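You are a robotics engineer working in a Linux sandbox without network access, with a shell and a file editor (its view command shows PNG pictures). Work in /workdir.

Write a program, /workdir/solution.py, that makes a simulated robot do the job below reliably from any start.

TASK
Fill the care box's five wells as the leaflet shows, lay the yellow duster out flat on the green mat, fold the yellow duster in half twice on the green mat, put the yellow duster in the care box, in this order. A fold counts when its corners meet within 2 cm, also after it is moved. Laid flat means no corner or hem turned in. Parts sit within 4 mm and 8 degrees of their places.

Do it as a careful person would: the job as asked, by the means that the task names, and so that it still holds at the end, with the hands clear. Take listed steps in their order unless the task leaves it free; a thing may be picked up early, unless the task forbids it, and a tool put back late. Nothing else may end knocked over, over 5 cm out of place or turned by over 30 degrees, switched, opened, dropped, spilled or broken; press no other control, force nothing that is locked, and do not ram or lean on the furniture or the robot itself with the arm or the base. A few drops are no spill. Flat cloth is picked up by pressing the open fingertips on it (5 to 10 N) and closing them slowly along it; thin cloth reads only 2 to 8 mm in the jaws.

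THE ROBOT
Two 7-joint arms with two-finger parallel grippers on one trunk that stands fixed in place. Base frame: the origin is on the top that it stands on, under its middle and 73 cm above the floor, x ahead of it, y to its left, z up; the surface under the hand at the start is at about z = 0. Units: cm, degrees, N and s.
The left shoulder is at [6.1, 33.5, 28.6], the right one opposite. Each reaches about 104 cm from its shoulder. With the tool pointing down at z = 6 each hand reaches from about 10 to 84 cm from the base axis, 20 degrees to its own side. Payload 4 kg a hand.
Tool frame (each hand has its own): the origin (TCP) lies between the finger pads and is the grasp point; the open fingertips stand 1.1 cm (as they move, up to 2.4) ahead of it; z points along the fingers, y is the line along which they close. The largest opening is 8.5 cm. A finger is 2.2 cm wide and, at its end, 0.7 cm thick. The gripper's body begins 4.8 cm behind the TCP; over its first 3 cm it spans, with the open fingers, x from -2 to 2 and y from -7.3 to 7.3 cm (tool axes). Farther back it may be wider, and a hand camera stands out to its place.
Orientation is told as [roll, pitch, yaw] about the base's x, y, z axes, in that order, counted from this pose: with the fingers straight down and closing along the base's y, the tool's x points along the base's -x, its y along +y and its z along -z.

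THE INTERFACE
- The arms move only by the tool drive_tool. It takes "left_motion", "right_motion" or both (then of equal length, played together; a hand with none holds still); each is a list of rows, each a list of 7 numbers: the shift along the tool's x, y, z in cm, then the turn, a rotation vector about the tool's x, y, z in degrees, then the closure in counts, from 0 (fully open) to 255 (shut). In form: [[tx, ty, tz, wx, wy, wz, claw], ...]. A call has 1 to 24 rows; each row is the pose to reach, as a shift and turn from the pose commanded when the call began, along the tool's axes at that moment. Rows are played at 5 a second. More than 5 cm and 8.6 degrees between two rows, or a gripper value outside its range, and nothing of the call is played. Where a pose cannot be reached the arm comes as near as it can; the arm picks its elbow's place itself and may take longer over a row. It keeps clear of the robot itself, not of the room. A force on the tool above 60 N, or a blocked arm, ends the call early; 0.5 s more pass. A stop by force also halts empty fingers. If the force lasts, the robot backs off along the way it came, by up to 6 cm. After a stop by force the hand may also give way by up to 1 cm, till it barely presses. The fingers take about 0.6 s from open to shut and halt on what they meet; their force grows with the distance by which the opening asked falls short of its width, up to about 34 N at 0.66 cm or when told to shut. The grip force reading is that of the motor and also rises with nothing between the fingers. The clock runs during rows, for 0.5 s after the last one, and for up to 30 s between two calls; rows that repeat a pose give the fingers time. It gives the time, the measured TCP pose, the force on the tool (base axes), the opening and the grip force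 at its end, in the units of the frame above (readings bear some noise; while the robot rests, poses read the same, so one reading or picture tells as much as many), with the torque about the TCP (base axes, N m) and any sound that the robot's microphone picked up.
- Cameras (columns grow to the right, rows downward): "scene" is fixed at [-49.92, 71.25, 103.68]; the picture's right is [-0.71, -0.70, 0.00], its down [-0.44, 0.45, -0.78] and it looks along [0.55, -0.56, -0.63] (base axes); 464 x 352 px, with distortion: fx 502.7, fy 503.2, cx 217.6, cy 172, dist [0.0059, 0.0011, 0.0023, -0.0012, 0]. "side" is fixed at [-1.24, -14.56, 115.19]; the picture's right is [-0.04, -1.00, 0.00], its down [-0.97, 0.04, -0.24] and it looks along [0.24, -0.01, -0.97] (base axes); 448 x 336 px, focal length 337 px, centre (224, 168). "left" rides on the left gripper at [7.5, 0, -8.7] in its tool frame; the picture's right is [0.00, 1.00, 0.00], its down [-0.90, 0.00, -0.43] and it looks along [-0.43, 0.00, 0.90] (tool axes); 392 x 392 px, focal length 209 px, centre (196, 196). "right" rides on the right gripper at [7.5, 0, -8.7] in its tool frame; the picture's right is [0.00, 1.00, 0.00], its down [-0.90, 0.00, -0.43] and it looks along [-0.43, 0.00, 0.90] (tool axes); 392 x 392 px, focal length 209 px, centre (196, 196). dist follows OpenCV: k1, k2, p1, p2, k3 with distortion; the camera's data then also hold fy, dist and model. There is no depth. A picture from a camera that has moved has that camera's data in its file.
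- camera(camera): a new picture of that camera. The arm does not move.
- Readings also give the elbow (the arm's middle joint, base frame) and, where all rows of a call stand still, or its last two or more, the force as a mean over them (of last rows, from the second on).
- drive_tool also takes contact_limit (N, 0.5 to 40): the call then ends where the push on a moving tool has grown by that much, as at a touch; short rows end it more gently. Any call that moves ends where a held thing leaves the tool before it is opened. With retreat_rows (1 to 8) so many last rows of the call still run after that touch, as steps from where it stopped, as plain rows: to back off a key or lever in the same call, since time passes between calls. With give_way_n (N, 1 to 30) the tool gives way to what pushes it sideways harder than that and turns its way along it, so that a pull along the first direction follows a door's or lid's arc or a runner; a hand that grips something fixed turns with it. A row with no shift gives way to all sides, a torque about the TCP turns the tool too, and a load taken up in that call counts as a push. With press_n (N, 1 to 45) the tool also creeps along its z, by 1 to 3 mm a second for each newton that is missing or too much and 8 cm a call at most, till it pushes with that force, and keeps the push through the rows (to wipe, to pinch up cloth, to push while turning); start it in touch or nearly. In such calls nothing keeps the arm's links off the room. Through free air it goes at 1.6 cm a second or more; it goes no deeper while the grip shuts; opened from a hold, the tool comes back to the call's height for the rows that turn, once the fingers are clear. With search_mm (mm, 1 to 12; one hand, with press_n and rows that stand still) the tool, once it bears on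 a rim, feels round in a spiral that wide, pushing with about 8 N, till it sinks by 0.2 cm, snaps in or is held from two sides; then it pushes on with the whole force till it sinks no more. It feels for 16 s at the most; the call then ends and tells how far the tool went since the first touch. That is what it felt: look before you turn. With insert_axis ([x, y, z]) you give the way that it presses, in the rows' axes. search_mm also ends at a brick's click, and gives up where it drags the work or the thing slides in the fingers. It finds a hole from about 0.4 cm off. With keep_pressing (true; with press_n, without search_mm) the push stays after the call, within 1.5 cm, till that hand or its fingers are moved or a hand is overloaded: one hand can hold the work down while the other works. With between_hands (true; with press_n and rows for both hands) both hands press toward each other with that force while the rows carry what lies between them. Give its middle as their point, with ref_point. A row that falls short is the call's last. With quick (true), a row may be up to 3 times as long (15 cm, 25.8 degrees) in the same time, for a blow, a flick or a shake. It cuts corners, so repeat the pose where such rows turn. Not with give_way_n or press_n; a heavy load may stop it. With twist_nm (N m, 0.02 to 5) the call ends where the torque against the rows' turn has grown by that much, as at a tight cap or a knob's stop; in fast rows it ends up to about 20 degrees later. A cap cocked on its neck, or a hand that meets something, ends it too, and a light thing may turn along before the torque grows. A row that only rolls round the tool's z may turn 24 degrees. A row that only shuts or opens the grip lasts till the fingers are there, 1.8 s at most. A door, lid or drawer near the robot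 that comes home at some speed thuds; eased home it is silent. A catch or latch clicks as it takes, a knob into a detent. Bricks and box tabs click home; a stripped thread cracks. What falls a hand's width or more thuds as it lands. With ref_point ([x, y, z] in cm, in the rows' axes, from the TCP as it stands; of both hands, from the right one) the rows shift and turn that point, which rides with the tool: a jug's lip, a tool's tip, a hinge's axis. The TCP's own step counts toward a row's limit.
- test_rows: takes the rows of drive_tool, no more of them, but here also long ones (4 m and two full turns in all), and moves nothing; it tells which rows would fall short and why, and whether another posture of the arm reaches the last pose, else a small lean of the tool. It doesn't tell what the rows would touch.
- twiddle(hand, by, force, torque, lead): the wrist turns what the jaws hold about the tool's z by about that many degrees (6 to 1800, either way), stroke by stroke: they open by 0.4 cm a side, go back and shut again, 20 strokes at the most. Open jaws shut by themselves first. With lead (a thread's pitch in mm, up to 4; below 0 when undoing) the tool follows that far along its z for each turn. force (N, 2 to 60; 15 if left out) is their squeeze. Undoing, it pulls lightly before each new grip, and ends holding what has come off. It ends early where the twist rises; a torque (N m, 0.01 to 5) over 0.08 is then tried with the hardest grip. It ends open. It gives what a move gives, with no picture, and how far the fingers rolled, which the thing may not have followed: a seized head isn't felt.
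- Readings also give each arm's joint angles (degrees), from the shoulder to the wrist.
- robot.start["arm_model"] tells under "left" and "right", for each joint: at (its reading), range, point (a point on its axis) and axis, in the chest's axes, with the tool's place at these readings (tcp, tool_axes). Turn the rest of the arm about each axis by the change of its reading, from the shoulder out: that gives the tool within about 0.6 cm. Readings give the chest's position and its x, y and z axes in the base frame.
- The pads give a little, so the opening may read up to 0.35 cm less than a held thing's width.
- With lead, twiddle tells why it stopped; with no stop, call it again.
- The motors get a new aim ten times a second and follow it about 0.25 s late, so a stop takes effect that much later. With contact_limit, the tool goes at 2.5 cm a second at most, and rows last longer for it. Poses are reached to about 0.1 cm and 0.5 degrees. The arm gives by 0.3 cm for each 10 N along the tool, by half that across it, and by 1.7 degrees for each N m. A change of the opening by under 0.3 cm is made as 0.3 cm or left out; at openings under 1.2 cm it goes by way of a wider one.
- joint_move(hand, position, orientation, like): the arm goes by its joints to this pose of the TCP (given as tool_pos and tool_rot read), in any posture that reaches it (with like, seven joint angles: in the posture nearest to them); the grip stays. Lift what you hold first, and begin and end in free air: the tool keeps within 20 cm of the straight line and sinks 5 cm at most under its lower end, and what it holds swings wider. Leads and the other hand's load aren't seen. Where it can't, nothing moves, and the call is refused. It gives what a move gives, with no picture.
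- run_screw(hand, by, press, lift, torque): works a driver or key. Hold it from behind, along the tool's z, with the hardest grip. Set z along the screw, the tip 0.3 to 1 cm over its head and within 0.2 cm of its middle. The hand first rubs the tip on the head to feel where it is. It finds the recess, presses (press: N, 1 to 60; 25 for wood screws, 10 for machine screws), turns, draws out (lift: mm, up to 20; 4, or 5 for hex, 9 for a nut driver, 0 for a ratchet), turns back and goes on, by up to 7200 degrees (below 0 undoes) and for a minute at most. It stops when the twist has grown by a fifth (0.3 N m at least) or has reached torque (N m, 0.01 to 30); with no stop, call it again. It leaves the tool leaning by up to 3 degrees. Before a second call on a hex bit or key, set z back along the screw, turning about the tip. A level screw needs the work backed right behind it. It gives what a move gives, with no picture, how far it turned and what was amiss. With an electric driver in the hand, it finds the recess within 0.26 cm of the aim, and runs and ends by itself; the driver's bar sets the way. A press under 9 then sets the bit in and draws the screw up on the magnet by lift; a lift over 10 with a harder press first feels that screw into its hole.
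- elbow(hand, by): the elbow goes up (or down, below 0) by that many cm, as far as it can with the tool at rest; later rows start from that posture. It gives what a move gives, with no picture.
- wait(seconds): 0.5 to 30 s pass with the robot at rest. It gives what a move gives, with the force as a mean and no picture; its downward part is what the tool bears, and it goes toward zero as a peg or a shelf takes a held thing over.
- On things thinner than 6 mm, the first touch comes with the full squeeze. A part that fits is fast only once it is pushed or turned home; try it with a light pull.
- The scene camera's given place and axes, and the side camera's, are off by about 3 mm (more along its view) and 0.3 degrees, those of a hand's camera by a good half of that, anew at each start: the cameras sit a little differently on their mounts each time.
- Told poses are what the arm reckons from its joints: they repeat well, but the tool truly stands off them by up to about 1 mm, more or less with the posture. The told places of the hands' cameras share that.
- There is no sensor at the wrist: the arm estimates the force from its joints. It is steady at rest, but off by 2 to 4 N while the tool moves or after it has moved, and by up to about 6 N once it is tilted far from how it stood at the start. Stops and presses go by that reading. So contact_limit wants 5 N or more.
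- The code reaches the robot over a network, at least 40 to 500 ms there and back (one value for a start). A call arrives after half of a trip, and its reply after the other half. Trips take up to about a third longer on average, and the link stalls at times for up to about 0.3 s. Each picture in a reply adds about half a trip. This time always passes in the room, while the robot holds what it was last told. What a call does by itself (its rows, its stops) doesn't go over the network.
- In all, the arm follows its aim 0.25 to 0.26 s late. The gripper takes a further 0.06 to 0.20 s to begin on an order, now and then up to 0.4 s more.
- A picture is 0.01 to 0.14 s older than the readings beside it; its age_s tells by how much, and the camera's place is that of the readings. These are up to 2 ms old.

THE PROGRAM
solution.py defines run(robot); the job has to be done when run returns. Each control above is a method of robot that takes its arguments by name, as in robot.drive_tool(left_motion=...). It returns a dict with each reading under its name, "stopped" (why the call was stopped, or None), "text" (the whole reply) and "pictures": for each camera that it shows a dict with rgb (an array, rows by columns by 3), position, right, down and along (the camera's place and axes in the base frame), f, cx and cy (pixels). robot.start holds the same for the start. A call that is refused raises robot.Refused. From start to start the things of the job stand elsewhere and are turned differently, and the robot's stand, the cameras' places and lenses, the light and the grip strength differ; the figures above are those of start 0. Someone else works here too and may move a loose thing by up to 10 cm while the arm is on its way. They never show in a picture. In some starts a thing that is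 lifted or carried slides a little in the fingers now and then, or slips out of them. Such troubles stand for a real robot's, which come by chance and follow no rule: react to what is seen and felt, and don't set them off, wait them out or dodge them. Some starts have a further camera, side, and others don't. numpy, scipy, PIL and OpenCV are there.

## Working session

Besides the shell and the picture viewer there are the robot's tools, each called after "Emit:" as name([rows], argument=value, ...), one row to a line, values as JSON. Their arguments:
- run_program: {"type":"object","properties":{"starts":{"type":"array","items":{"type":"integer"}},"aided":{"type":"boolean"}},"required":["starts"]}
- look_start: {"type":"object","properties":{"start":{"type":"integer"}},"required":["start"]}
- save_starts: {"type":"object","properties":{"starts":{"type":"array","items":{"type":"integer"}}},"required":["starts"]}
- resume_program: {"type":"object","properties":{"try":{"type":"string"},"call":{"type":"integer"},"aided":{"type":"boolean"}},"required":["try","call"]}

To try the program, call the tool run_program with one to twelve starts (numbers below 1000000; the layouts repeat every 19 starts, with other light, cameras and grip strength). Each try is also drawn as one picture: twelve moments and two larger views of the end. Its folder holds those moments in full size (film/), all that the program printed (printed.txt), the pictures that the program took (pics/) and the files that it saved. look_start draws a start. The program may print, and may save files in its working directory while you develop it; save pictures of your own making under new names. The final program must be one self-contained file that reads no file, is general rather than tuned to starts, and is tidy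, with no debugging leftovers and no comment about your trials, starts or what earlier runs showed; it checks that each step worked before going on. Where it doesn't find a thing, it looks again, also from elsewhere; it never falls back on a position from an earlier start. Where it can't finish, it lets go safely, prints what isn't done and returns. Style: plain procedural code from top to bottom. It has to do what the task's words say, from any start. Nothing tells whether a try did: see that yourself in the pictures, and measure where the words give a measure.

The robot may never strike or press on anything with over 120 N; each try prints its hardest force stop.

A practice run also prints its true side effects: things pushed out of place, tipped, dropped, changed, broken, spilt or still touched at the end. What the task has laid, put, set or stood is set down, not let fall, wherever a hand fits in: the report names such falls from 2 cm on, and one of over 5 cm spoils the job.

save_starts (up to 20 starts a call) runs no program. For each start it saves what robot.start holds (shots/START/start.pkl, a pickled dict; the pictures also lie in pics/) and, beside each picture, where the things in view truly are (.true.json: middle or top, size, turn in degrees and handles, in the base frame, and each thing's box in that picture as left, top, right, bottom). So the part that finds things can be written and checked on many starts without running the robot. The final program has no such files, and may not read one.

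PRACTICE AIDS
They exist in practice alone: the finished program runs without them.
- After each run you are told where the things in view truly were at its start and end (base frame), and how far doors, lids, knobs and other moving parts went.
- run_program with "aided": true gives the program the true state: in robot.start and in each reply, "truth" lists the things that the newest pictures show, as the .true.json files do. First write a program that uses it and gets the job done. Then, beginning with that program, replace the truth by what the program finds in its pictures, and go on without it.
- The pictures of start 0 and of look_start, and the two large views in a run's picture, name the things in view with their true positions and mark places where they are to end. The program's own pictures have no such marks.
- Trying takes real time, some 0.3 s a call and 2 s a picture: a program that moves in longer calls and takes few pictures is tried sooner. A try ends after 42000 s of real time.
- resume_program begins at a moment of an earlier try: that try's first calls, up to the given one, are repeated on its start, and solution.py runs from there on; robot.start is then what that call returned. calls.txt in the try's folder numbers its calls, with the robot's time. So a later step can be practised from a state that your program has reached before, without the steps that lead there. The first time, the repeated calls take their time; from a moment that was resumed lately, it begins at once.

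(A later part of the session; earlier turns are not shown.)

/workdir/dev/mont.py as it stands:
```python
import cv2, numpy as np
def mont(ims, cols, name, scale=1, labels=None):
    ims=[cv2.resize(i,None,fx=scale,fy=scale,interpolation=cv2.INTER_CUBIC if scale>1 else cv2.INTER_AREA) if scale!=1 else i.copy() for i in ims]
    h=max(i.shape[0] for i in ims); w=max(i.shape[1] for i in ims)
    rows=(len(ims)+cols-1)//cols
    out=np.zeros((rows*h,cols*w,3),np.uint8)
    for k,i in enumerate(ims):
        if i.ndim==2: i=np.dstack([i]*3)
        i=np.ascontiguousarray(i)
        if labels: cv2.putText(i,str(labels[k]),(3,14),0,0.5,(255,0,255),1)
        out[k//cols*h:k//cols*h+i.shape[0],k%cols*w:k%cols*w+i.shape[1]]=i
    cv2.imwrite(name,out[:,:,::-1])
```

```bash
cd /workdir; cat s/vision.py s/places.py s/models.py
```

```text
# ---------------------------------------------------------------- seeing

def project(pic, points):
    d = np.asarray(points, float) - pic['position']
    depth = np.maximum(d @ pic['along'], 0.5)
    return np.stack([pic['cx'] + pic['f'] * (d @ pic['right']) / depth,
                     pic['cy'] + pic['f'] * (d @ pic['down']) / depth], axis=-1)


def sample(image, uv):
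    """Values of an image at a table of picture positions; 0 outside."""
    uv = (uv - 0.5).astype(np.float32)
    return cv2.remap(image, uv[..., 0], uv[..., 1], cv2.INTER_LINEAR)


def blur(image, sigma):
    return cv2.GaussianBlur(image, (0, 0), sigma)


def between(x, low, high, soft):
    return np.clip(np.minimum(x - low, high - x) / soft + 0.5, 0, 1)


def cover(pic, points):
    """The part of a picture that a convex thing with these points covers."""
    mask = np.zeros(pic['rgb'].shape[:2], np.uint8)
    cv2.fillConvexPoly(mask, cv2.convexHull(project(pic, points).astype(np.int32)), 1)
    return mask > 0


def corners_of(low, high):
    return np.array([[x, y, z] for x in (low[0], high[0]) for y in (low[1], high[1]) for z in (low[2], high[2])])


def study(pic, pose, gap):
    """Adds to a hand camera's picture how much each pixel looks like each material, and where the hand hides the view."""
    rgb = pic['rgb'].astype(np.float32)
    pic['tone'] = tone = np.log(blur(rgb, 0.7) + 8)
    red, blue, light = tone[..., 0] - tone[..., 1], tone[..., 2] - tone[..., 1], tone[..., 1]
    shade = np.clip(70 * np.log(rgb[..., 1] + 8) - 140, 0, 255).astype(np.uint8)
    speckle = blur(cv2.medianBlur(cv2.absdiff(shade, cv2.medianBlur(shade, 7)), 5).astype(np.float32), 1)
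    tan = between(blur(red + blue, 1), -0.3, 0.075, 0.06) * between(blur(red - blue, 1), 0.12, 0.8, 0.1)
    gold = between(red, -0.08, 0.47, 0.08) * between(blue, -3, -0.38, 0.12)
    glare = between(red, -0.05, 0.07, 0.04) * between(light, 5.15, 9, 0.2) * np.interp(blue, [-0.25, -0.1, 0.04, 0.08], [1, 0.55, 0.55, 0])
    pic['maps'] = dict(
        sage=between(red, -0.3, -0.06, 0.06) * between(blue, -0.2, 0.09, 0.06),
        blue=between(blue, 0.095, 0.6, 0.08) * between(red, -0.4, 0.04, 0.06),
        gold=np.maximum(gold, glare).astype(np.float32),
        amber=between(red, 0.33, 1.5, 0.1) * between(blue, -3, -0.24, 0.12),
        white=between(red + blue, -0.16, 0.05, 0.06) * between(red - blue, -0.08, 0.28, 0.08) * between(light, 4.5, 9, 0.4),
        black=between(red, -0.1, 0.1, 0.06) * between(blue, -0.08, 0.16, 0.06) * between(light, 0, 4.9, 0.5),
        cork=tan * between(speckle, 2.6, 99, 1.6) * between(blur(light, 1.5), 4.1, 9, 0.3),
        wood=tan * between(light, 4.7, 9, 0.3),
        green=between(red, -1, -0.25, 0.1) * between(blue, -0.4, 0.05, 0.06))
    tip = np.interp(gap, [4, 8.5], [TIP, 1.1])
    hidden = np.zeros(light.shape, bool)
    for s in (1, -1):
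        for low, high in (((-1.2, s * gap / 2, tip - 3.8), (1.2, s * (gap / 2 + 0.9), tip + 0.1)),
                          ((-2, s * (gap / 2 + 0.2), -6), (1.7, s * 7.5, tip - 3.6)), ((-3, 0, -7), (2.2, s * 7.5, -4.8))):
            hidden |= cover(pic, corners_of(low, high) @ pose[1].T + pose[0])
    pic['open'] = (~hidden).astype(np.float32)
    return pic


def climb(score, start, steps, rounds=5):
    """Pattern search for the best of score, which rates a whole table of guesses at once."""
    best, steps = np.array(start, float), np.array(steps, float)
    free = np.flatnonzero(steps)
    moves = np.zeros((3 ** len(free), len(best)))
    moves[:, free] = np.array(list(np.ndindex(*[3] * len(free)))) - 1
    moves = moves[np.argsort(np.abs(moves).sum(axis=1), kind='stable')]
    moves = moves[np.abs(moves).sum(axis=1) <= 2]
    for _ in range(rounds):
        for _ in range(8):
            values = score(best + moves * steps)
            k = int(np.argmax(values))
            best = best + moves[k] * steps
            if k == 0:
                break
        steps = steps / 2
    return best, float(values[k])


# ---------------------------------------------------------------- finding the mat and the box

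MAT_SIDE, MAT_TOP = 42.0, 0.2
BOX_LENGTH, BOX_WIDTH, BOX_RIM, BOX_WALL = 28.0, 25.0, 3.6, 0.8
INSERT_WIDTH = 6.2
WELL_TOP, WELL_ROW = 3.0, -10.11            # height of the wells' mouths; their row, from the box's middle
WELLS = ((9.2, 1.9), (4.0, 2.5), (-1.2, 1.8), (-5.7, 1.8))     # place along the row, radius
SLOT = (-9.8, 4.7, 2.6)                  # place along the row, length, width
ORIGIN = np.zeros(3)


def placed(points, poses):
    """Points of a level thing for each pose (x, y, yaw[, rise])."""
    c, s = np.cos(np.radians(poses[:, 2:3])), np.sin(np.radians(poses[:, 2:3]))
    x, y, z = points.T
    return np.stack([poses[:, :1] + c * x - s * y, poses[:, 1:2] + s * x + c * y, z + poses[:, 3:].sum(1, keepdims=True)], -1)


def grid(xs, ys, z):
    return np.array([[x, y, z] for x in xs for y in ys], float)


def search_table(pics, material, inside, outside):
    """The pose (x, y, yaw) at which the points inside show the material and those outside do not, and how well."""
    points = np.vstack([inside, outside])
    signs = np.concatenate([np.full(len(inside), 1 / len(inside)), np.full(len(outside), -1 / len(outside))]) / 2
    votes = [blur((2 * pic['maps'][material] - 1) * pic['open'], 1.5) for pic in pics]

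    def score(poses):
        world = placed(points, poses)
        return np.clip(sum(sample(v, project(pic, world)) for pic, v in zip(pics, votes)), -1, 1) @ signs

    poses = np.array([[x, y, a] for x in range(16, 66, 3) for y in range(-60, 62, 3) for a in range(-36, 37, 12)], float)
    return max((climb(score, pose, [1.5, 1.5, 4], 4) for pose in poses[np.argsort(-score(poses))[:4]]), key=lambda r: r[1])


def sides_of(loop):
    """The middles of a loop's sides and their outward directions."""
    outs = np.cross(np.roll(loop, -1, 0) - loop, UP)
    return (loop + np.roll(loop, -1, 0)) / 2, outs / np.linalg.norm(outs, axis=1, keepdims=True)


def fit_edges(pic, tint, edges, pose, step, hidden=False):
    """Shifts a level thing (x, y, yaw, rise) till the tint grows across its edges. Returns its pose and the contrast."""
    points, across = edges
    pose = np.array(pose, float)
    free = cv2.erode(pic['open'] * ~np.asarray(hidden), np.ones((7, 7)), borderValue=0)
    weights = sample(free, project(pic, placed(points, pose[None])))[0]
    pixel = np.linalg.norm(at(pose, 0) - pic['position']) / pic['f']
    for reach in (step, step / 2, 0):
        image = blur(pic['tone'] @ np.float32(tint), max(0.6 * reach / pixel, 0.3))
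        gap = max(reach, pixel) * across

        def score(poses):
            a, b = (sample(image, project(pic, placed(points + s * gap, poses))) for s in (1, -1))
            return np.tanh(3 * (a - b)) @ weights / max(weights.sum(), 1)

        size = max(reach / 2, 0.06)
        pose, contrast = climb(score, pose, [size, size, 2 * size, size * (reach < step)], 3)
    return pose, contrast


def clearest(pics, pose):
    """The picture that shows a place best."""
    return min(pics, key=lambda pic: np.linalg.norm(project(pic, at(pose, 0)) - [pic['cx'], 0.6 * pic['cy']]))


def find_mat(pics):
    inside = np.vstack([frame(ORIGIN, 0, side, side, MAT_TOP, 4) for side in (MAT_SIDE - 3, MAT_SIDE / 2)])
    pose, fit = search_table(pics, 'green', inside, frame(ORIGIN, 0, MAT_SIDE + 3, MAT_SIDE + 3, MAT_TOP, 4))
    points, outs = sides_of(frame(ORIGIN, 0, MAT_SIDE, MAT_SIDE, MAT_TOP))
    pose = fit_edges(clearest(pics, pose), [-1, 1, 0], (points, -outs), [*pose, 0], 0.8)[0]
    return (at(pose, 0), float(pose[2])) if fit > 0.55 else None


def floor_under(points):
    """Height of what lies under points: the table, the mat, the box's floor or its insert."""
    z = np.zeros(len(points))
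    for (centre, yaw), low, high, top in ((S['mat'], (-21, -21), (21, 21), MAT_TOP), (S['box'], (-14, -12.5), (14, 12.5), BOX_WALL),
                                          (S['box'], (-14, -12.5), (-7, 12.5), WELL_TOP)):
        local = (points[:, :2] - centre[:2]) @ turn(UP, yaw)[:2, :2]
        z[((local > low) & (local < high)).all(axis=1)] = top
    return z


def fit_box(pic, pose, step, hidden=False):
    """The box's pose (x, y, yaw, rise) from where its pale wood meets the table and the dark insert, and from the wells."""
    eye = (pic['position'] - at(pose, 0)) @ turn(UP, pose[2])
    wall, facing = sides_of(frame(ORIGIN, 0, BOX_LENGTH, BOX_WIDTH, BOX_RIM, 0.8))
    wall[((eye - wall) * facing).sum(axis=1) > 0, 2] = 0
    insert, outs = sides_of(frame([WELL_ROW, 0], 0, INSERT_WIDTH, BOX_WIDTH - 2 * BOX_WALL, WELL_TOP, 0.6))
    beyond = ((eye - insert) * outs).sum(axis=1) > 0
    insert[beyond, 2] = np.where(outs[beyond, 0] > 0.5, BOX_WALL, BOX_RIM)
    mouths = [ring([WELL_ROW, along], radius, WELL_TOP, 40) for along, radius in WELLS]
    mouths.append(frame([WELL_ROW, SLOT[0]], 0, *SLOT[1:], WELL_TOP, 0.3))
    edges = [(wall, -facing), (insert, outs)] + [sides_of(mouth) for mouth in mouths]
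    return fit_edges(pic, [0.5, 0.5, 0], [np.vstack(e) for e in zip(*edges)], [*pose[:3], 0], step, hidden)


def find_box(pics):
    inside = np.vstack([grid(range(-5, 13, 4), range(-10, 11, 4), 1.5),
                        frame(ORIGIN, 0, BOX_LENGTH - BOX_WALL, BOX_WIDTH - BOX_WALL, BOX_RIM, 4)])
    outside = np.vstack([grid((-11.5, -8.5), range(-10, 11, 2), WELL_TOP),
                         frame(ORIGIN, 0, BOX_LENGTH + 4, BOX_WIDTH + 4, 2, 3)])
    pose, fit = search_table(pics, 'wood', inside, outside)
    pose = fit_box(clearest(pics, pose), pose, 0.7)[0]
    return (at(pose, 0), float(pose[2])) if fit > 0.4 else None


# ---------------------------------------------------------------- finding the parts

def pot(colour):
    bands = [(0, 0, 'white'), (1, 0, 'white'), (1, 0.4, colour), (1, 0.8, 'white'), (1, 3.3, colour),
             (1, 4.0, 'white'), (1, 4.5, colour), (1, 5.6, colour), (0, 5.6, None)]
    return dict(size=(3.4, 3.4, 5.6), bare=3.25, colour=colour, profile=bands)


# For each part: its size, the height left bare under the fingertips when it is gripped, its telling
# colour, and its profile as (share of its width, height, material from there on).
PARTS = {
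    'jar': dict(size=(4.8, 4.8, 4.8), bare=3.15, colour='gold', profile=[
        (0, 0, 'gold'), (1, 0, 'gold'), (1, 0.7, 'white'), (1, 2.4, 'gold'), (1, 4.8, 'gold'), (0, 4.8, None)]),
    'bottle': dict(size=(3.6, 3.6, 10.6), bare=4.2, colour='amber', profile=[
        (0, 0, 'amber'), (1, 0, 'amber'), (1, 1.8, 'white'), (1, 5.3, 'amber'), (1, 6.6, 'amber'),
        (0.55, 8.9, 'black'), (0.55, 10.6, 'black'), (0, 10.6, None)]),
    'green pot': pot('sage'),
    'blue pot': pot('blue'),
    'cork': dict(size=(4.5, 2.4, 7.0), bare=4.4, colour='cork', profile=[
        (0, 0, 'cork'), (1, 0, 'cork'), (1, 7.0, 'cork'), (0, 7.0, None)]),
}


def section(name, step):
    """A part's cross-section: its corners, the middles of its sides and their normals, scaled by length."""
    a, b = PARTS[name]['size'][:2]
    corners = ring(ORIGIN, a / 2, 0, int(np.pi * a / step) + 1) if a == b else frame(ORIGIN, 0, a, b, 0, step)
    sides = np.roll(corners, -1, 0) - corners
    return corners, corners + sides / 2, np.cross(sides, UP)


def skin(name, step):
    """Patches of a part's surface about its middle: places, normals scaled by area, materials."""
    size, profile = PARTS[name]['size'], PARTS[name]['profile']
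    places, normals, materials = [], [], []
    for (r0, z0, material), (r1, z1, _) in zip(profile, profile[1:]):
        count = int(np.ceil(np.hypot((r1 - r0) * size[1] / 2, z1 - z0) / step))
        for f in (np.arange(count) + 0.5) / count:
            r = r0 + f * (r1 - r0)
            _, middles, outs = section(name, step / max(r, 0.3))
            places.append(r * middles + (z0 + f * (z1 - z0) - size[2] / 2) * UP)
            normals.append(((z1 - z0) * outs - (r1 - r0) * np.outer((middles * outs).sum(axis=1), UP)) * r / count)
            materials += [material] * len(middles)
    return np.vstack(places), np.vstack(normals), np.array(materials)


SKINS = {(name, step): skin(name, step) for name in PARTS for step in (0.8, 0.35)}


def part_axes(poses):
    """Axes of a part for each pose (x, y, z, heading, tilt, spin); its top points along the heading as it tilts."""
    return Rot.from_euler('ZYZ', np.atleast_2d(poses)[:, 3:], degrees=True).as_matrix()


def half_height(name, axes):
    size, up = np.array(PARTS[name]['size']), np.abs(axes[:, 2])
    if size[0] == size[1]:
        return (np.hypot(up[:, 0], up[:, 1]) * size[0] + up[:, 2] * size[2]) / 2
    return up @ size / 2


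def resting(name, poses):
    """The poses with their heights set so that the part touches what is under it."""
    return np.column_stack([poses[:, :2], floor_under(poses) + half_height(name, part_axes(poses)), poses[:, 3:]])


def rate(name, pics, poses, step=0.35):
    """For each guessed pose of a part: the area that looks right less the area that does not, and the area in view."""
    places, normals, materials = SKINS[name, step]
    axes = part_axes(poses).transpose(0, 2, 1)
    points, facing = poses[:, None, :3] + places @ axes, normals @ axes
    weights = np.where(materials == PARTS[name]['colour'], 1, 0.4) * (points[..., 2] > floor_under(poses)[:, None])
    gain, seen = np.zeros(len(poses)), np.zeros(len(poses))
    for pic in pics:
        ray, uv = pic['position'] - points, project(pic, points)
        area = np.maximum((ray * facing).sum(axis=2), 0) * pic['position'][2] ** 2 / np.maximum(ray[..., 2], 3) ** 3
        area *= sample(pic['open'], uv) * weights
        right = sum((area[:, materials == m] * sample(pic['maps'][m], uv[:, materials == m])).sum(axis=1)
                    for m in set(materials))
        whole = area.sum(axis=1)
        gain += np.maximum(2 * right - whole, -0.3 * whole)
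        seen += whole
    return gain, seen


def find_part(name, pics, near=None, radius=14, share=0.2):
    """A part's pose as it stands, lies or leans; None if it is not in the pictures."""
    xs, ys = np.arange(-3, S['box'][0][0] + 15), np.arange(-66, S['mat'][0][1] + 12)
    places, hint = grid(xs, ys, 0), 0
    places[:, 2] = floor_under(places) + 3.5
    for pic in pics:
        plan = sample(pic['maps'][PARTS[name]['colour']] * pic['open'], project(pic, places.reshape(len(xs), -1, 3)))
        hint = np.maximum(hint, blur(plan, 1.2) - blur(plan, 4))
    hint = hint.ravel() * (1 if near is None else np.hypot(*(places - near[:3])[:, :2].T) < radius)
    hint *= np.min([np.hypot(*(places - foot)[:, :2].T) for foot in (ORIGIN, *SHOULDER.values())], axis=0) > 6
    places = places[np.argsort(-hint)[:min(300, int((hint > 0.06).sum()))]]
    if not len(places):
        return None
    if name == 'cork':
        kinds = [[(a, tilt, spin) for a in range(0, 180, 20)] for tilt, spin in ((0, 0), (90, 0), (90, 90))]
    else:
        kinds = [[(0, 0, 0)], [(0, 180, 0)]] + [[(a + b, 90, 0) for a in range(0, 180, 30)] for b in (0, 180)]
    found = []
    for kind in kinds:
        poses = resting(name, np.array([[*p, *angles] for p in places for angles in kind]))
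        pose = poses[np.argmax(rate(name, pics, poses, 0.8)[0])]
        pose, gain = climb(lambda guesses: rate(name, pics, resting(name, guesses))[0], pose,
                           [0.5, 0.5, 0, 8 * (len(kind) > 1), 0, 0], 4)
        pose = resting(name, pose[None])[0]
        found.append((gain * (1 if pose[4] == 0 else 0.88), pose))
        if pose[4] == 90 and len(pics) > 1:
            pose, gain = climb(lambda guesses: rate(name, pics, guesses, 0.8)[0], pose, [0.6, 0.6, 0.6, 8, 10, 0], 3)
            if pose[2] - half_height(name, part_axes(pose))[0] > -0.5:
                found.append((0.76 * gain, pose))
    pose = max(found, key=lambda f: f[0])[1]
    gain, seen = rate(name, pics, pose[None])
    S['fit'] = (gain[0], gain[0] / seen[0], [round(f[0], 1) for f in found])  #D
    return pose if gain[0] > 2.5 and gain[0] > share * seen[0] else None


def part_edges(name, eye):
    """Points on the edges of a part as seen from eye, in its own axes, and the edges' directions."""
    size, profile = PARTS[name]['size'], np.array([p[:2] for p in PARTS[name]['profile'][1:-1]])
    corners, middles, outs = section(name, 0.15)
    front = ((eye - middles) * outs).sum(axis=1) > 0
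    points, directions = [], []
    for r, z in profile:
        shown = front | (z == size[2])
        points.append(r * middles[shown] + (z - size[2] / 2) * UP)
        directions.append(np.cross(UP, outs[shown]))
    levels = np.arange(0.1, size[2], 0.15)
    levels = levels[np.interp(levels, profile[:, 1], profile[:, 0]) == 1]
    for corner in corners[front != np.roll(front, 1)]:
        points.append(corner + np.outer(levels - size[2] / 2, UP))
        directions.append(np.tile(0.15 * UP, (len(levels), 1)))
    return np.vstack(points), np.vstack(directions)


def fit_held(name, pic, middle, axes, R):
    """Middle and axes of a part in the jaws of a tool with axes R, from its edges in the hand camera's picture."""
    def posed(guesses):
        spun = Rot.from_rotvec(np.outer(guesses[:, 3], R[:, 1]), degrees=True).as_matrix() @ axes
        return middle + guesses[:, :1] * np.cross(R[:, 1], UP) + guesses[:, 1:2] * R[:, 1] + guesses[:, 2:3] * UP, spun

    plain = cv2.morphologyEx(pic['tone'], cv2.MORPH_CLOSE, np.ones((9, 9))) if name == 'cork' else pic['tone']
    guess = np.zeros(4)
    for reach in (4, 2, 1):
        (m,), (A,) = posed(guess[None])
        points, directions = part_edges(name, (pic['position'] - m) @ A)
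        uv = project(pic, m + points @ A.T)
        along = project(pic, m + (points + directions) @ A.T) - uv
        length = np.linalg.norm(along, axis=1)
        across = reach * along[:, ::-1] * [1, -1] / length[:, None]
        weights = length * sample(cv2.erode(pic['open'], np.ones((5, 5))), uv[None])[0]
        tone = blur(plain, 0.6 * reach)

        def score(guesses):
            ms, As = posed(guesses)
            uv = project(pic, ms[:, None] + points @ As.transpose(0, 2, 1))
            step = np.linalg.norm(sample(tone, uv + across) - sample(tone, uv - across), axis=2)
            return np.sqrt(step + 0.03) @ weights / weights.sum() - np.abs(guesses) @ PRIOR

        guess = climb(score, guess, np.array([0.06, 0.06, 0.06, 0.8]) * reach, 3)[0]
    S['guess'] = guess  #D
    return [x[0] for x in posed(guess[None])]
PRIOR = np.array([0, 0, 0.1, 0.015])
```

```bash
cd /workdir; cat s/parts.py s/x2.py
```

```text
# ---------------------------------------------------------------- planning a part's move

def body(name, middle, axes):
    return middle + SKINS[name, 0.8][0] @ axes.T


def obstacles(but=None):
    """Points on what a hand must keep off: the robot's feet and mast, the box, the leaflet and the other parts."""
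    points = [ring(ORIGIN, 4.8, z) for z in (2, 5)] + [frame([-2.5, 0], 0, 17.5, 5, z) for z in (8, 11)]
    points += [ring([-0.3 * z, 0], 2.5, 10 + z, 8) for z in range(0, 50, 3)]
    points += [ring(s, 6.0, z, 24) for s in SHOULDER.values() for z in range(2, 36, 2)]
    centre, yaw = S['box']
    points += [frame(centre, yaw, BOX_LENGTH - d, BOX_WIDTH - d, BOX_RIM, 0.5) for d in (0, 2 * BOX_WALL)]
    points += [frame(centre + WELL_ROW * way(yaw), yaw, INSERT_WIDTH, BOX_WIDTH - 2, WELL_TOP)]
    points += [in_box([[15 + 0.35 * z, y, z] for y in range(-27, 17, 3)]) for z in range(3, 28, 3)]
    points += [body(name, pose[:3], part_axes(pose)[0])[::2] for name, pose in S['parts'].items() if name != but]
    return np.vstack(points)


def in_box(points):
    centre, yaw = S['box']
    return centre + np.asarray(points, float) @ turn(UP, yaw).T


def well_mouth(index):
    return in_box([WELL_ROW, (*WELLS, SLOT)[index][0], WELL_TOP])


def clearance(p, R, gap, points):
    """Least distance from the points and the table to the fingers, the gripper, its camera and the wrist."""
    q = (points[np.linalg.norm(points - p + 12 * R[:, 2], axis=1) < 24] - p) @ R
    q[:, 1] = np.abs(q[:, 1])
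    tip = np.interp(gap, [4, 8.5], [TIP, 1.1])
    boxes = np.array([[-1.1, gap / 2, tip - 3.8, 1.1, gap / 2 + 0.75, tip],
                      [-1.4, gap / 2, -4.8, 1.4, gap / 2 + 2.6, tip - 3.4],
                      [-2, 0, -9, 2, 7.3, -4.8], [-4.2, 0, -WRIST, 4.2, 4.6, -7.8], [0, 0, -14, 10.5, 3, -7.2]])
    outside = np.maximum(boxes[:, None, :3] - q, q - boxes[:, None, 3:])
    apart = np.linalg.norm(np.maximum(outside, 0), axis=2) + np.minimum(outside.max(axis=2), 0)
    above_table = p[2] + np.minimum(boxes[2:, :3] * R[2], boxes[2:, 3:] * R[2]).sum(axis=1).min() - 0.6
    return float(np.min(apart - [[0], [0.2], [0.5], [1], [1]], initial=min(5, above_table)))


def hand_cost(hand, p, R, gap, points, need):
    """What speaks against going straight down to a pose; infinite if the hand cannot."""
    reach = min(slack(hand, p + z * UP, R) for z in (0, 12))
    room = min(clearance(p + z * UP, R, gap, points) for z in (0, 3, 9)) if reach >= 0 else -1
    if room < need:
        return np.inf
    wrist = p - WRIST * R[:, 2]
    crossing = max(0, 32 - dist(wrist, SHOULDER[other(hand)]))
    return 4 * max(0, 3 - reach) + 15 * max(0, need + 1 - room) + 0.04 * abs(posture(hand, p, R)[0][6]) + 2 * crossing


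def stands(name, pose):
    up = part_axes(pose)[0, 2, 2]
    return (abs(up) if name == 'cork' else up) > 0.97


def grips(name, pose, tilt):
    """Tool poses that grip a part as it stands or lies, each with the width that the jaws span."""
    size, A = PARTS[name]['size'], part_axes(pose)[0]
    on_end = abs(A[2, 2]) > 0.97
    if name == 'cork':
        lines = [(heading(A[:, k]) + s, size[k]) for k in (0, 1) for s in (90, -90) if abs(A[2, k]) < 0.5]
    else:
        lines = [(pose[3] + a, size[0]) for a in range(0, 360, 15 if on_end else 180)]
    if abs(A[2, 2]) < 0.2 and size[2] < 7.5:
        lines += [(pose[3] + a, size[2]) for a in (90, -90)]
    below = 1.15 * np.cos(np.radians(tilt)) + 1.1 * abs(np.sin(np.radians(tilt)))
    found = []
    for yaw, width in lines:
        if on_end:
            pad = pose[:3] + (PARTS[name]['bare'] + below - size[2] / 2) * UP
        else:
            pad = pose[:3] + 0.5 * A[:, 2] * (name != 'cork' and abs(way(yaw) @ A[:, 2]) > 0.1)
            pad[2] = max(pad[2] - 0.2, floor_under(pad[None])[0] + 0.35 + below)
        found.append((pad - (TIP - 1.15) * downward(yaw, tilt)[:, 2], downward(yaw, tilt), width))
    return found


def staging_spot():
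    return at(S['mat'][0], MAT_TOP) - turn(UP, S['mat'][1]) @ [6, 11, 0]


def raising_costs(name, points):
    """For a part that lies on the mat with its top toward each heading: what speaks against gripping it to stand it up."""
    p = staging_spot() + 2.8 * UP
    costs = np.array([min(hand_cost(hand, p, downward(a + 180, 50), 6, points, 0.3) for hand in HANDS)
                      for a in range(0, 360, 15)])
    costs = np.minimum(costs, np.roll(costs, 12)) if name == 'cork' else costs
    return np.maximum(costs, np.maximum(np.roll(costs, 1), np.roll(costs, -1)) / 2)


def best_put(hand, name, hold, goal, points, raising=None):
    """The cheapest (cost, pose) in which a hand sets a held part down: in a well, or standing or lying on the mat."""
    offset, relative, width = hold
    upright = np.degrees(np.arctan2(relative[0, 2], -relative[2, 2]))
    upright = wrap(2 * upright) / 2 if name == 'cork' else upright
    if abs(relative[1, 2]) > 0.5:
        tilts = (0,) if goal == 'lie' else ()
    else:
        tilts = (wrap(upright + 90), wrap(upright - 90)) if goal == 'lie' else (upright,)
    foot = at(well_mouth(goal), BOX_WALL) if isinstance(goal, int) else staging_spot()
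    best = (np.inf, None)
    for tilt in (t for t in tilts if abs(t) < 61):
        for yaw in range(0, 360, 15):
            R = downward(S['box'][1] + yaw, tilt)
            A = R @ relative
            askance = abs(A[:, 0] @ way(S['box'][1] + 90)) * (name == 'cork')
            if isinstance(goal, int) and askance > 0.1:
                continue
            cost = 0.5 * abs(tilt) + 0.3 * max(0, -tilt)
            cost += raising[round(heading(A[:, 2]) / 15) % 24] if goal == 'lie' else 6 * askance
            p = foot + half_height(name, A[None])[0] * UP - R @ offset
            if cost < best[0]:
                best = min(best, (cost + hand_cost(hand, p, R, width + 0.9, points, 0.1), (p, R)), key=lambda b: b[0])
    return best


def plan_moves(name, index, spare, need):
    """Ways to bring a part into its well, or a step nearer to that by way of the mat; the best first."""
    pose, points = S['parts'][name], obstacles(name)
    A, upright = part_axes(pose)[0], stands(name, pose)
    goals = {index: 0, 'stand': 30} if upright else {'stand': 0, 'lie': 60}
    raising = None if upright else raising_costs(name, points)
    plans = []
    for tilt in (0, 10, -10, 20, -20, 30, -30, 40, -40, 50, -50, 60):
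        if upright and len(plans) > 5 and 0.7 * abs(tilt) > sorted(plan['cost'] for plan in plans)[2]:
            break
        for hand in HANDS:
            takes = [(hand_cost(hand, p, R, min(width + spare, 8.5), points, need), p, R, width)
                     for p, R, width in grips(name, pose, tilt)]
            for cost, p, R, width in sorted(takes, key=lambda take: take[0])[:2 if len(takes) > 6 else 6]:
                hold = ((pose[:3] - p) @ R, R.T @ A, width)
                for goal, detour in goals.items() if cost < np.inf else ():
                    more, put = best_put(hand, name, hold, goal, points, raising)
                    if more < np.inf:
                        plans.append(dict(cost=cost + more + detour + 0.2 * abs(tilt), hand=hand, tilt=tilt, goal=goal,
                                          take=(p, R), put=put, hold=hold, gap=min(width + spare, 8.5)))
                    if more < 20 and cost < 20:
                        break
    return sorted(plans, key=lambda plan: plan['cost'])


def carry_way(name, plan, lead):
    """Waypoints for the loaded hand, as low as is clear of everything; lead is the arm's way to the part."""
    hand, (offset, relative, width) = plan['hand'], plan['hold']
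    points = obstacles(name)
    tree, load = spatial.cKDTree(points), body(name, offset, relative)[::3]
    choices = sorted(((rise, bow) for rise in np.arange(2.5, 15, 1.25) for bow in (0, 6, -6, 12, -12, 20, -20)),
                     key=lambda c: c[0] + 0.2 * abs(c[1]))
    refusals = 0
    for rise, bow in choices:
        z = max(plan['take'][0][2], plan['put'][0][2]) + rise
        ends = raised(plan['take'], z), raised(plan['put'], z)
        for p, R in route(hand, *ends, bow, 24)[::-1]:
            carried = p + load @ R.T
            if (carried[:, 2].min() < 1.5 or tree.query(carried, distance_upper_bound=1.3)[0].min() < 1.3
                    or slack(hand, p, R) < -1 or clearance(p, R, width, points) < 0.8):
                break
        else:
            path = [ends[0]] + route(hand, *ends, bow)
            if reachable(hand, lead + path + [plan['put']]):
                return path
            refusals += 1
            if refusals == 4:
                break
    return None


def choose_move(name, index):
    """The best plan for a part that the arm can follow all the way, with the other hand parked."""
    for spare, need in ((2.2, 0.3), (1.0, -0.4)):
        failures = {hand: 0 for hand in HANDS}
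        for plan in plan_moves(name, index, spare, need):
            hand = plan['hand']
            if failures[hand] < 5:
                park(other(hand))
                lead = free_way(hand, plan['take'])
                plan['way'] = lead and carry_way(name, plan, lead)
                log('PLAN', name, hand, plan['goal'], 'cost %.0f tilt %d w %.1f' % (plan['cost'], plan['tilt'], plan['hold'][2]), plan['take'][0], round(lean_and_yaw(plan['take'][1])[1]), round(lean_and_yaw(plan['put'][1])[1]), plan['way'] and plan['way'][4][0])  #D
                if plan['way']:
                    return plan
                failures[hand] += 1
    return None


# ---------------------------------------------------------------- looking round

def view(hand, eye, yaw=0):
    """A picture from a hand's camera at about eye, or None if the arm does not get there."""
    pose = eye_pose(hand, eye, yaw)
    if pose is None:
        return None
    if dist(S['aim'][other(hand)][0], pose[0]) < 36:
        park(other(hand))
    return picture(hand, 'view') if travel(hand, pose) else None


def views_of(place, height):
    """Pictures of a place from several sides, one at a time."""
    for side, yaw in ((0, 0), (12, 30), (-12, -30), (0, -70), (0, 70)):
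        eye = np.array([max(place[0] + 8, 24), place[1] + side, height])
        for hand in sorted(HANDS, key=lambda h: abs(dist(eye, SHOULDER[h]) - 45)):
            pic = view(hand, eye, yaw)
            if pic:
                yield pic
                break


def search_part(name, place):
    """Looks for a part round a place, then all over the table, and notes where it and the loose ones near it are."""
    box = S['box'][0]
    for centre, height in ((place, 32), (box - [22, 0, 0], 44), (box - [22, -30, 0], 44), (box - [8, 24, 0], 44)):
        pics = []
        for pic in views_of(centre, height):
            pics.append(pic)
            pose = find_part(name, pics) if len(pics) > 1 else None
            if pose is not None:
                S['parts'][name] = pose
                told(name)  #D
                for near in set(S['parts']) - S['seated'] - {name}:
                    pose = find_part(near, pics, S['parts'][near], 9, 0.45)
                    S['parts'][near] = S['parts'][near] if pose is None else pose
                return
            if len(pics) == 3:
                break
    raise Failed(f'the {name} is nowhere to be seen')


def first_look():
    """Finds the mat and the box. Returns the pictures."""
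    pics = []
    for x, shift in ((36, 0), (30, 14), (42, -14)):
        move({h: [(np.array([x, measured(h)[0][1] + shift, 40.0]), S['aim'][h][1])] for h in HANDS}, hold=1)
        pics += [picture(hand, 'first') for hand in HANDS]
        S['mat'], S['box'] = find_mat(pics), find_box(pics)
        if S['mat'] and S['box']:
            return pics
    raise Failed('the mat or the box is nowhere to be seen')


def read_leaflet():
    """The well for each part, in the order of work. The sizes tell all but the two pots, whose order the leaflet shows."""
    for eye in ([2, -14, 28], [-2, -10, 30], [0, -18, 30]):
        R = downward(S['box'][1] + 180, -15)
        move({'right': [(in_box(eye) - R @ EYE, R)]}, hold=1)
        pic = picture('right', 'leaflet')
        sheet = cover(pic, in_box([[15 + 0.35 * z, y, z] for y in (-25, 0) for z in (1, 25)])) * pic['open']
        red, blue = (pic['tone'][..., k] - pic['tone'][..., 1] for k in (0, 2))
        spots = [blur(sheet * shade.astype(np.float32), 4) for shade in ((red < -0.2) & (blue < 0.03), (red < -0.1) & (blue > 0.2))]
        (_, green, _, at_green), (_, slate, _, at_blue) = (cv2.minMaxLoc(spot) for spot in spots)
        apart = np.subtract(at_green, at_blue)
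        log('leaflet', green, slate, at_green, at_blue)  #D
        if min(green, slate) > 0.2 and 2 * abs(apart[1]) < abs(apart[0]) < 60:
            pots = ('green pot', 'blue pot')[::1 if apart[0] * (pic['right'] @ way(S['box'][1] + 90)) > 0 else -1]
            return {'jar': 1, 'bottle': 0, pots[0]: 2, pots[1]: 3, 'cork': 4}
    raise Failed('the leaflet cannot be read')


def survey(pics):
    """Brings both arms to their working posture and finds the parts."""
    move({'right': [(at(S['aim']['right'][0] - [10, 0, 0], 38), downward(180))]})
    for hand, y in (('right', -25), ('left', 15)):
        pose = eye_pose(hand, np.array([31, y, 46]), 0)
        if not repose(hand, pose):
            park(other(hand))
            repose(hand, pose)
        pics.append(picture(hand, 'survey'))
    poses = {name: find_part(name, pics) for name in PARTS}
    S['parts'], S['seated'] = {name: pose for name, pose in poses.items() if pose is not None}, set()
    for name in S['parts']: told(name)  #D
    for name in set(PARTS) - set(S['parts']):
        search_part(name, in_box([-22, -8, 0]))


# ---------------------------------------------------------------- filling the wells

def take_part(name, plan):
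    """Checks from close by that the part is where planned, and grips it. Returns whether the hand holds it."""
    hand, (p, R), width = plan['hand'], plan['take'], plan['hold'][2]
    was = S['parts'][name]
    travel(hand, raised(plan['take'], was[2] + half_height(name, part_axes(was))[0] + 5))
    stay([hand], [0])
    pic = picture(hand, 'over_' + name[:3])
    pose = find_part(name, [pic], was, 13, 0.4)
    if pose is None or abs(wrap(pose[4] - was[4])) > 35:
        log('NOT THERE', name, was, pose)  #D
        search_part(name, was)
        return False
    if was[4] % 90:
        pose = climb(lambda guesses: rate(name, [pic], guesses)[0], was, [0.4, 0.4, 0, 5, 0, 0], 3)[0]
    S['parts'][name] = pose
    told(name)  #D
    p, R, spanned = min(grips(name, pose, plan['tilt']), key=lambda grip: np.linalg.norm(grip[1] - R))
    if dist(pose, was) > 0.9 or spanned != width or np.linalg.norm(R - plan['take'][1]) > 0.35:
        log('MOVED', name, was, pose)  #D
        return False
    plan['hold'] = ((pose[:3] - p) @ R, R.T @ part_axes(pose)[0], width)
    settle(hand, (at(p, S['aim'][hand][0][2]), R, claw(plan['gap'])))
    if move({hand: [(p, R)]}, step=0.5, contact_limit=10):
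        stay([hand], [claw(width + 0.8), SHUT, SHUT])
        show(hand, 'gripped')  #D
        if abs(reading(hand, 'finger_gap') - width) < 0.5:
            return True
    let_go(hand, plan['gap'])
    return False


def let_go(hand, gap):
    stay([hand], [claw(gap)] * 6, [0, 0, 1.5, 4, 7, 10])


def holds_part(hand, width):
    return reading(hand, 'finger_gap') > width - 0.7


def set_on_mat(name, plan):
    hand, (p, R), (offset, relative, width) = plan['hand'], plan['put'], plan['hold']
    move({hand: [(p + 1.5 * UP, R)]}, step=2.5, hold=1)
    move({hand: [(p - 0.8 * UP, R)]}, step=0.25, contact_limit=6)
    show(hand, 'staged')  #D
    let_go(hand, width + 1.6)
    A = R @ relative
    tilt = 90 * round(np.degrees(np.arccos(np.clip(A[2, 2], -1, 1))) / 90)
    if tilt == 90:
        angles = [heading(A[:, 2]), 90, 90 * (name == 'cork' and abs(A[2, 1]) > 0.7)]
    else:
        angles = [heading(A[:, 0]) * (name == 'cork'), 0, 0]
    S['parts'][name] = resting(name, np.array([[*(p + R @ offset), *angles]]))[0]


def refit_box(pic, hidden=False):
    """Notes the box's place from a close picture. Returns its pose (x, y, yaw, rise), or None if it is not there."""
    for name in S['seated']:
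        pose = S['parts'][name]
        hidden = hidden | cover(pic, body(name, pose[:3], 1.1 * part_axes(pose)[0]))
    box, contrast = fit_box(pic, [*S['box'][0][:2], S['box'][1]], 0.5, hidden)
    log('box', box, 'contrast %.2f' % contrast, (true('care box') or {}).get('centre'))  #D
    if contrast < 0.35:
        return None
    S['box'] = at(box, 0), float(box[2])
    return box


def seat(name, index):
    return np.array([*at(well_mouth(index), BOX_WALL + PARTS[name]['size'][2] / 2), S['box'][1], 0, 0])


def aim_at_well(name, plan):
    """The pose that sets the held part's foot in its well's mouth, from one picture of both; None if the box has gone."""
    hand, (offset, relative, width) = plan['hand'], plan['hold']
    p, R = measured(hand)
    pic = picture(hand, 'held_' + name[:3])
    box = refit_box(pic, cover(pic, p + body(name, offset, 1.15 * relative) @ R.T))
    if box is None:
        return None
    middle, A = fit_held(name, pic, p + R @ offset + box[3] * UP, R @ relative, R)
    axis = A[:, 2] * np.sign(A[2, 2])
    foot = (middle - axis * PARTS[name]['size'][2] / 2 - p) @ R
    log('held', S['guess'])  #D
    if axis[2] < np.cos(np.radians(2.5)):
        R = turn(np.cross(axis, UP), np.degrees(np.arccos(axis[2]))) @ R
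    if name == 'cork':
        R = turn(UP, wrap(2 * (box[2] - heading(A[:, 0]))) / 2) @ R
    return well_mouth(plan['goal']) + box[3] * UP - R @ foot, R


def insert(name, plan):
    """Lowers a held part into its well, feeling round for the mouth if it meets the rim. Returns whether it is in."""
    hand, (p, R), width = plan['hand'], plan['put'], plan['hold'][2]
    depth = WELL_TOP - BOX_WALL
    probes = np.vstack([ring(ORIGIN, radius, 0, count) for radius, count in ((0, 1), (0.15, 6), (0.29, 12))])
    for height, tries in ((4, 7), (2.5, 7), (5, 19)):
        settle(hand, (p + (depth + height) * UP, R))
        target = holds_part(hand, width) and aim_at_well(name, plan)
        if not target:
            return False
        mouth, R = target
        p = mouth - depth * UP
        for probe in probes[:tries] @ turn(UP, lean_and_yaw(R)[1]).T:
            settle(hand, (mouth + probe + 0.8 * UP, R), step=1.5)
            t = true(NAMES[name]); log('probe', probe, t and np.array(t['centre']) - true('care box')['centre'] - [WELL_ROW, (*WELLS, SLOT)[plan['goal']][0], 0])  #D
            move({hand: [(p + probe - 0.5 * UP, R)]}, step=0.25, contact_limit=6)
            sunk = mouth[2] - measured(hand)[0][2]
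            log('sunk %.2f' % sunk, reading(hand, 'wrist_force'))  #D
            if not holds_part(hand, width):
                return False
            if sunk > 1.2:
                return True
            stay([hand], [SHUT], [0.6])
    return False


def move_part(name, index):
    """One grip's worth of bringing a part to its well."""
    plan = choose_move(name, index)
    if plan is None:
        search_part(name, S['parts'][name])
        plan = choose_move(name, index)
    if plan is None:
        raise Failed(f'no hand can take the {name} where it is')
    hand, width = plan['hand'], plan['hold'][2]
    if not take_part(name, plan):
        return
    lift = raised(S['aim'][hand], plan['way'][0][0][2])
    move({hand: [lift] + plan['way'][1:]}, step=2.5)
    if holds_part(hand, width) and plan['goal'] == index and insert(name, plan):
        let_go(hand, width + 0.9)
        S['parts'][name] = seat(name, index)
        S['seated'].add(name)
    elif not holds_part(hand, width):
        log('LOST', name)  #D
        place = measured(hand)[0]
        let_go(hand, 8.5)
        search_part(name, place)
    elif plan['goal'] == index:
        put_back(name, plan)
    else:
        set_on_mat(name, plan)


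def put_back(name, plan):
    """Stands a part that would not go in on the mat, and finds the box anew."""
    hand = plan['hand']
    plan['take'], plan['put'] = S['aim'][hand], best_put(hand, name, plan['hold'], 'stand', obstacles(name))[1]
    move({hand: [raised(plan['take'], 20)] + route(hand, raised(plan['take'], 20), raised(plan['put'], 20))}, step=2.5)
    set_on_mat(name, plan)
    for pic in views_of(S['box'][0] - [8, 0, 0], 44):
        box = find_box([pic])
        if box:
            S['box'] = box
            return
    raise Failed('the box is nowhere to be seen')


def unseated(wells):
    """The parts that no picture shows standing in their wells."""
    doubtful = set(wells)
    for count, pic in enumerate(views_of(in_box([WELL_ROW + 4, 0, 0]), 32)):
        refit_box(pic)
        for name in list(doubtful):
            gain, seen = rate(name, [pic], seat(name, wells[name]) + np.outer([0, 2.2], np.eye(6)[2]))
            log('seat', name, gain, seen)  #D
            if gain[0] > max(2 + 0.2 * seen[0], 0.9 * gain[1]):
                doubtful.remove(name)
        if not doubtful or count == 2:
            break
    return doubtful


def fill_wells():
    pics = first_look()
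    wells = read_leaflet()
    survey(pics)
    for _ in range(2):
        for name, index in wells.items():
            for _ in range(12):
                if name not in S['seated']:
                    move_part(name, index)
            if name not in S['seated']:
                raise Failed(f'the {name} does not go into its well')
        S['seated'] -= unseated(wells)
        if len(S['seated']) == len(wells):
            return
        for name in set(wells) - S['seated']:
            search_part(name, S['parts'][name])
    raise Failed('a part does not stay in its well')


def run(robot):
    begin(robot)
    try:
        fill_wells()
        log('DONE')
    except Failed as e:
        log('FAILED', e); print('FAILED', e)
```

```bash
cd /workdir; grep -h leaflet runs/021_start*/log.txt | cut -c1-120 | head -40; ls runs/021_start0 | head -30; cat dev/pm.py
```

```text
[  6.0|  14|5] leaflet 0.0 0.20213094353675842 (0, 0) (136, 303)
[  8.3|  19|7] leaflet 0.0 0.2219194620847702 (0, 0) (113, 301)
[ 10.7|  23|9] leaflet 0.0 0.4958086609840393 (0, 0) (176, 295)
[ 10.7|  23|9] FAILED the leaflet cannot be read
[  5.1|  13|5] leaflet 0.0 0.0718662366271019 (0, 0) (134, 302)
[  6.6|  16|7] leaflet 0.0 0.16639259457588196 (0, 0) (113, 302)
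[  8.2|  20|9] leaflet 0.0 0.45552313327789307 (0, 0) (177, 296)
[  8.2|  20|9] FAILED the leaflet cannot be read
[  4.6|  11|5] leaflet 0.0 0.3805582821369171 (0, 0) (137, 302)
[  6.2|  14|7] leaflet 0.0 0.479448527097702 (0, 0) (115, 300)
[  7.8|  18|9] leaflet 0.035906851291656494 0.639107346534729 (202, 299) (179, 295)
[  7.8|  18|9] FAILED the leaflet cannot be read
[  4.4|  11|5] leaflet 0.0 0.12044733762741089 (0, 0) (133, 301)
[  5.7|  15|7] leaflet 0.0 0.20378538966178894 (0, 0) (113, 301)
[  6.9|  18|9] leaflet 0.0 0.3470207452774048 (0, 0) (177, 296)
[  6.9|  18|9] FAILED the leaflet cannot be read
[  4.7|  10|5] leaflet 0.1263173520565033 0.6363312602043152 (157, 303) (135, 300)
[  6.0|  14|7] leaflet 0.2531556189060211 0.6107323169708252 (133, 301) (113, 298)
[  4.9|  10|5] leaflet 0.0 0.0 (0, 0) (0, 0)
[  6.5|  13|7] leaflet 0.0 0.028934886679053307 (0, 0) (113, 302)
[  8.2|  17|9] leaflet 0.0 0.0 (0, 0) (0, 0)
[  8.2|  17|9] FAILED the leaflet cannot be read
[  4.9|  11|5] leaflet 0.0 0.0 (0, 0) (0, 0)
[  6.3|  14|7] leaflet 0.0 0.0 (0, 0) (0, 0)
[  7.8|  18|9] leaflet 0.0 0.0 (0, 0) (0, 0)
[  7.8|  18|9] FAILED the leaflet cannot be read
[  4.2|   9|5] leaflet 0.0 0.21922999620437622 (0, 0) (137, 304)
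[  5.5|  12|7] leaflet 0.0 0.2330792397260666 (0, 0) (113, 302)
[  6.9|  15|9] leaflet 0.0 0.23371925950050354 (0, 0) (176, 295)
[  6.9|  15|9] FAILED the leaflet cannot be read
[  4.4|  11|5] leaflet 0.019589710980653763 0.16978606581687927 (156, 153) (136, 303)
[  5.6|  14|7] leaflet 0.019589710980653763 0.24042221903800964 (133, 301) (115, 301)
[  7.1|  17|9] leaflet 0.24545235931873322 0.3532237410545349 (199, 298) (178, 294)
[  5.3|  12|5] leaflet 0.0 0.019589710980653763 (0, 0) (139, 306)
[  6.8|  15|7] leaflet 0.0 0.0 (0, 0) (0, 0)
[  8.5|  19|9] leaflet 0.0 0.009947887621819973 (0, 0) (173, 294)
[  8.5|  19|9] FAILED the leaflet cannot be read
[  5.1|  12|5] leaflet 0.0 0.0 (0, 0) (0, 0)
[  6.6|  15|7] leaflet 0.0 0.0 (0, 0) (0, 0)
[  8.3|  19|9] leaflet 0.0 0.019589710980653763 (0, 0) (176, 298)
calls.txt
film
film.png
log.txt
p01_first.pkl
p02_first.pkl
p03_leaflet.pkl
p04_leaflet.pkl
p05_leaflet.pkl
pics
printed.txt
solution.py
import pickle,glob,sys
sys.path.insert(0,'dev')
from mont import *
def up(p):
    im=p['rgb']
    if im.shape[0]!=im.shape[1]: return im
    ref=np.array([1.,0,0]) if abs(p['along'][2])>0.7 else np.array([0,0,1.])
    v=[-p['down']@ref,p['right']@ref,p['down']@ref,-p['right']@ref]
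    return np.rot90(im,int(np.argmax(v)))
if __name__=='__main__':
    cols=int(sys.argv[2]) if len(sys.argv)>2 else 4; sc=float(sys.argv[3]) if len(sys.argv)>3 else 1
    F=[]
    for d in sorted(glob.glob(sys.argv[1])):
        G=sorted(glob.glob(d+'/p[0-9]*.pkl'))
        if len(sys.argv)>4:
            a=sys.argv[4]
            G=eval('G['+a+']') if ':' in a else [G[i] for i in eval(a+',') if i<len(G)] if a[0] in '-0123456789' else [g for g in G if any(t in g.split('/')[-1] for t in a.split(','))]
        F+=G
    P=[pickle.load(open(f,'rb')) for f in F]
    mont([up(p['pic']) for p in P],cols,'v/a.png',scale=sc,labels=[f.split('/')[-2].split('start')[1]+' '+f.split('/')[-1][:-4] for f in F])
```

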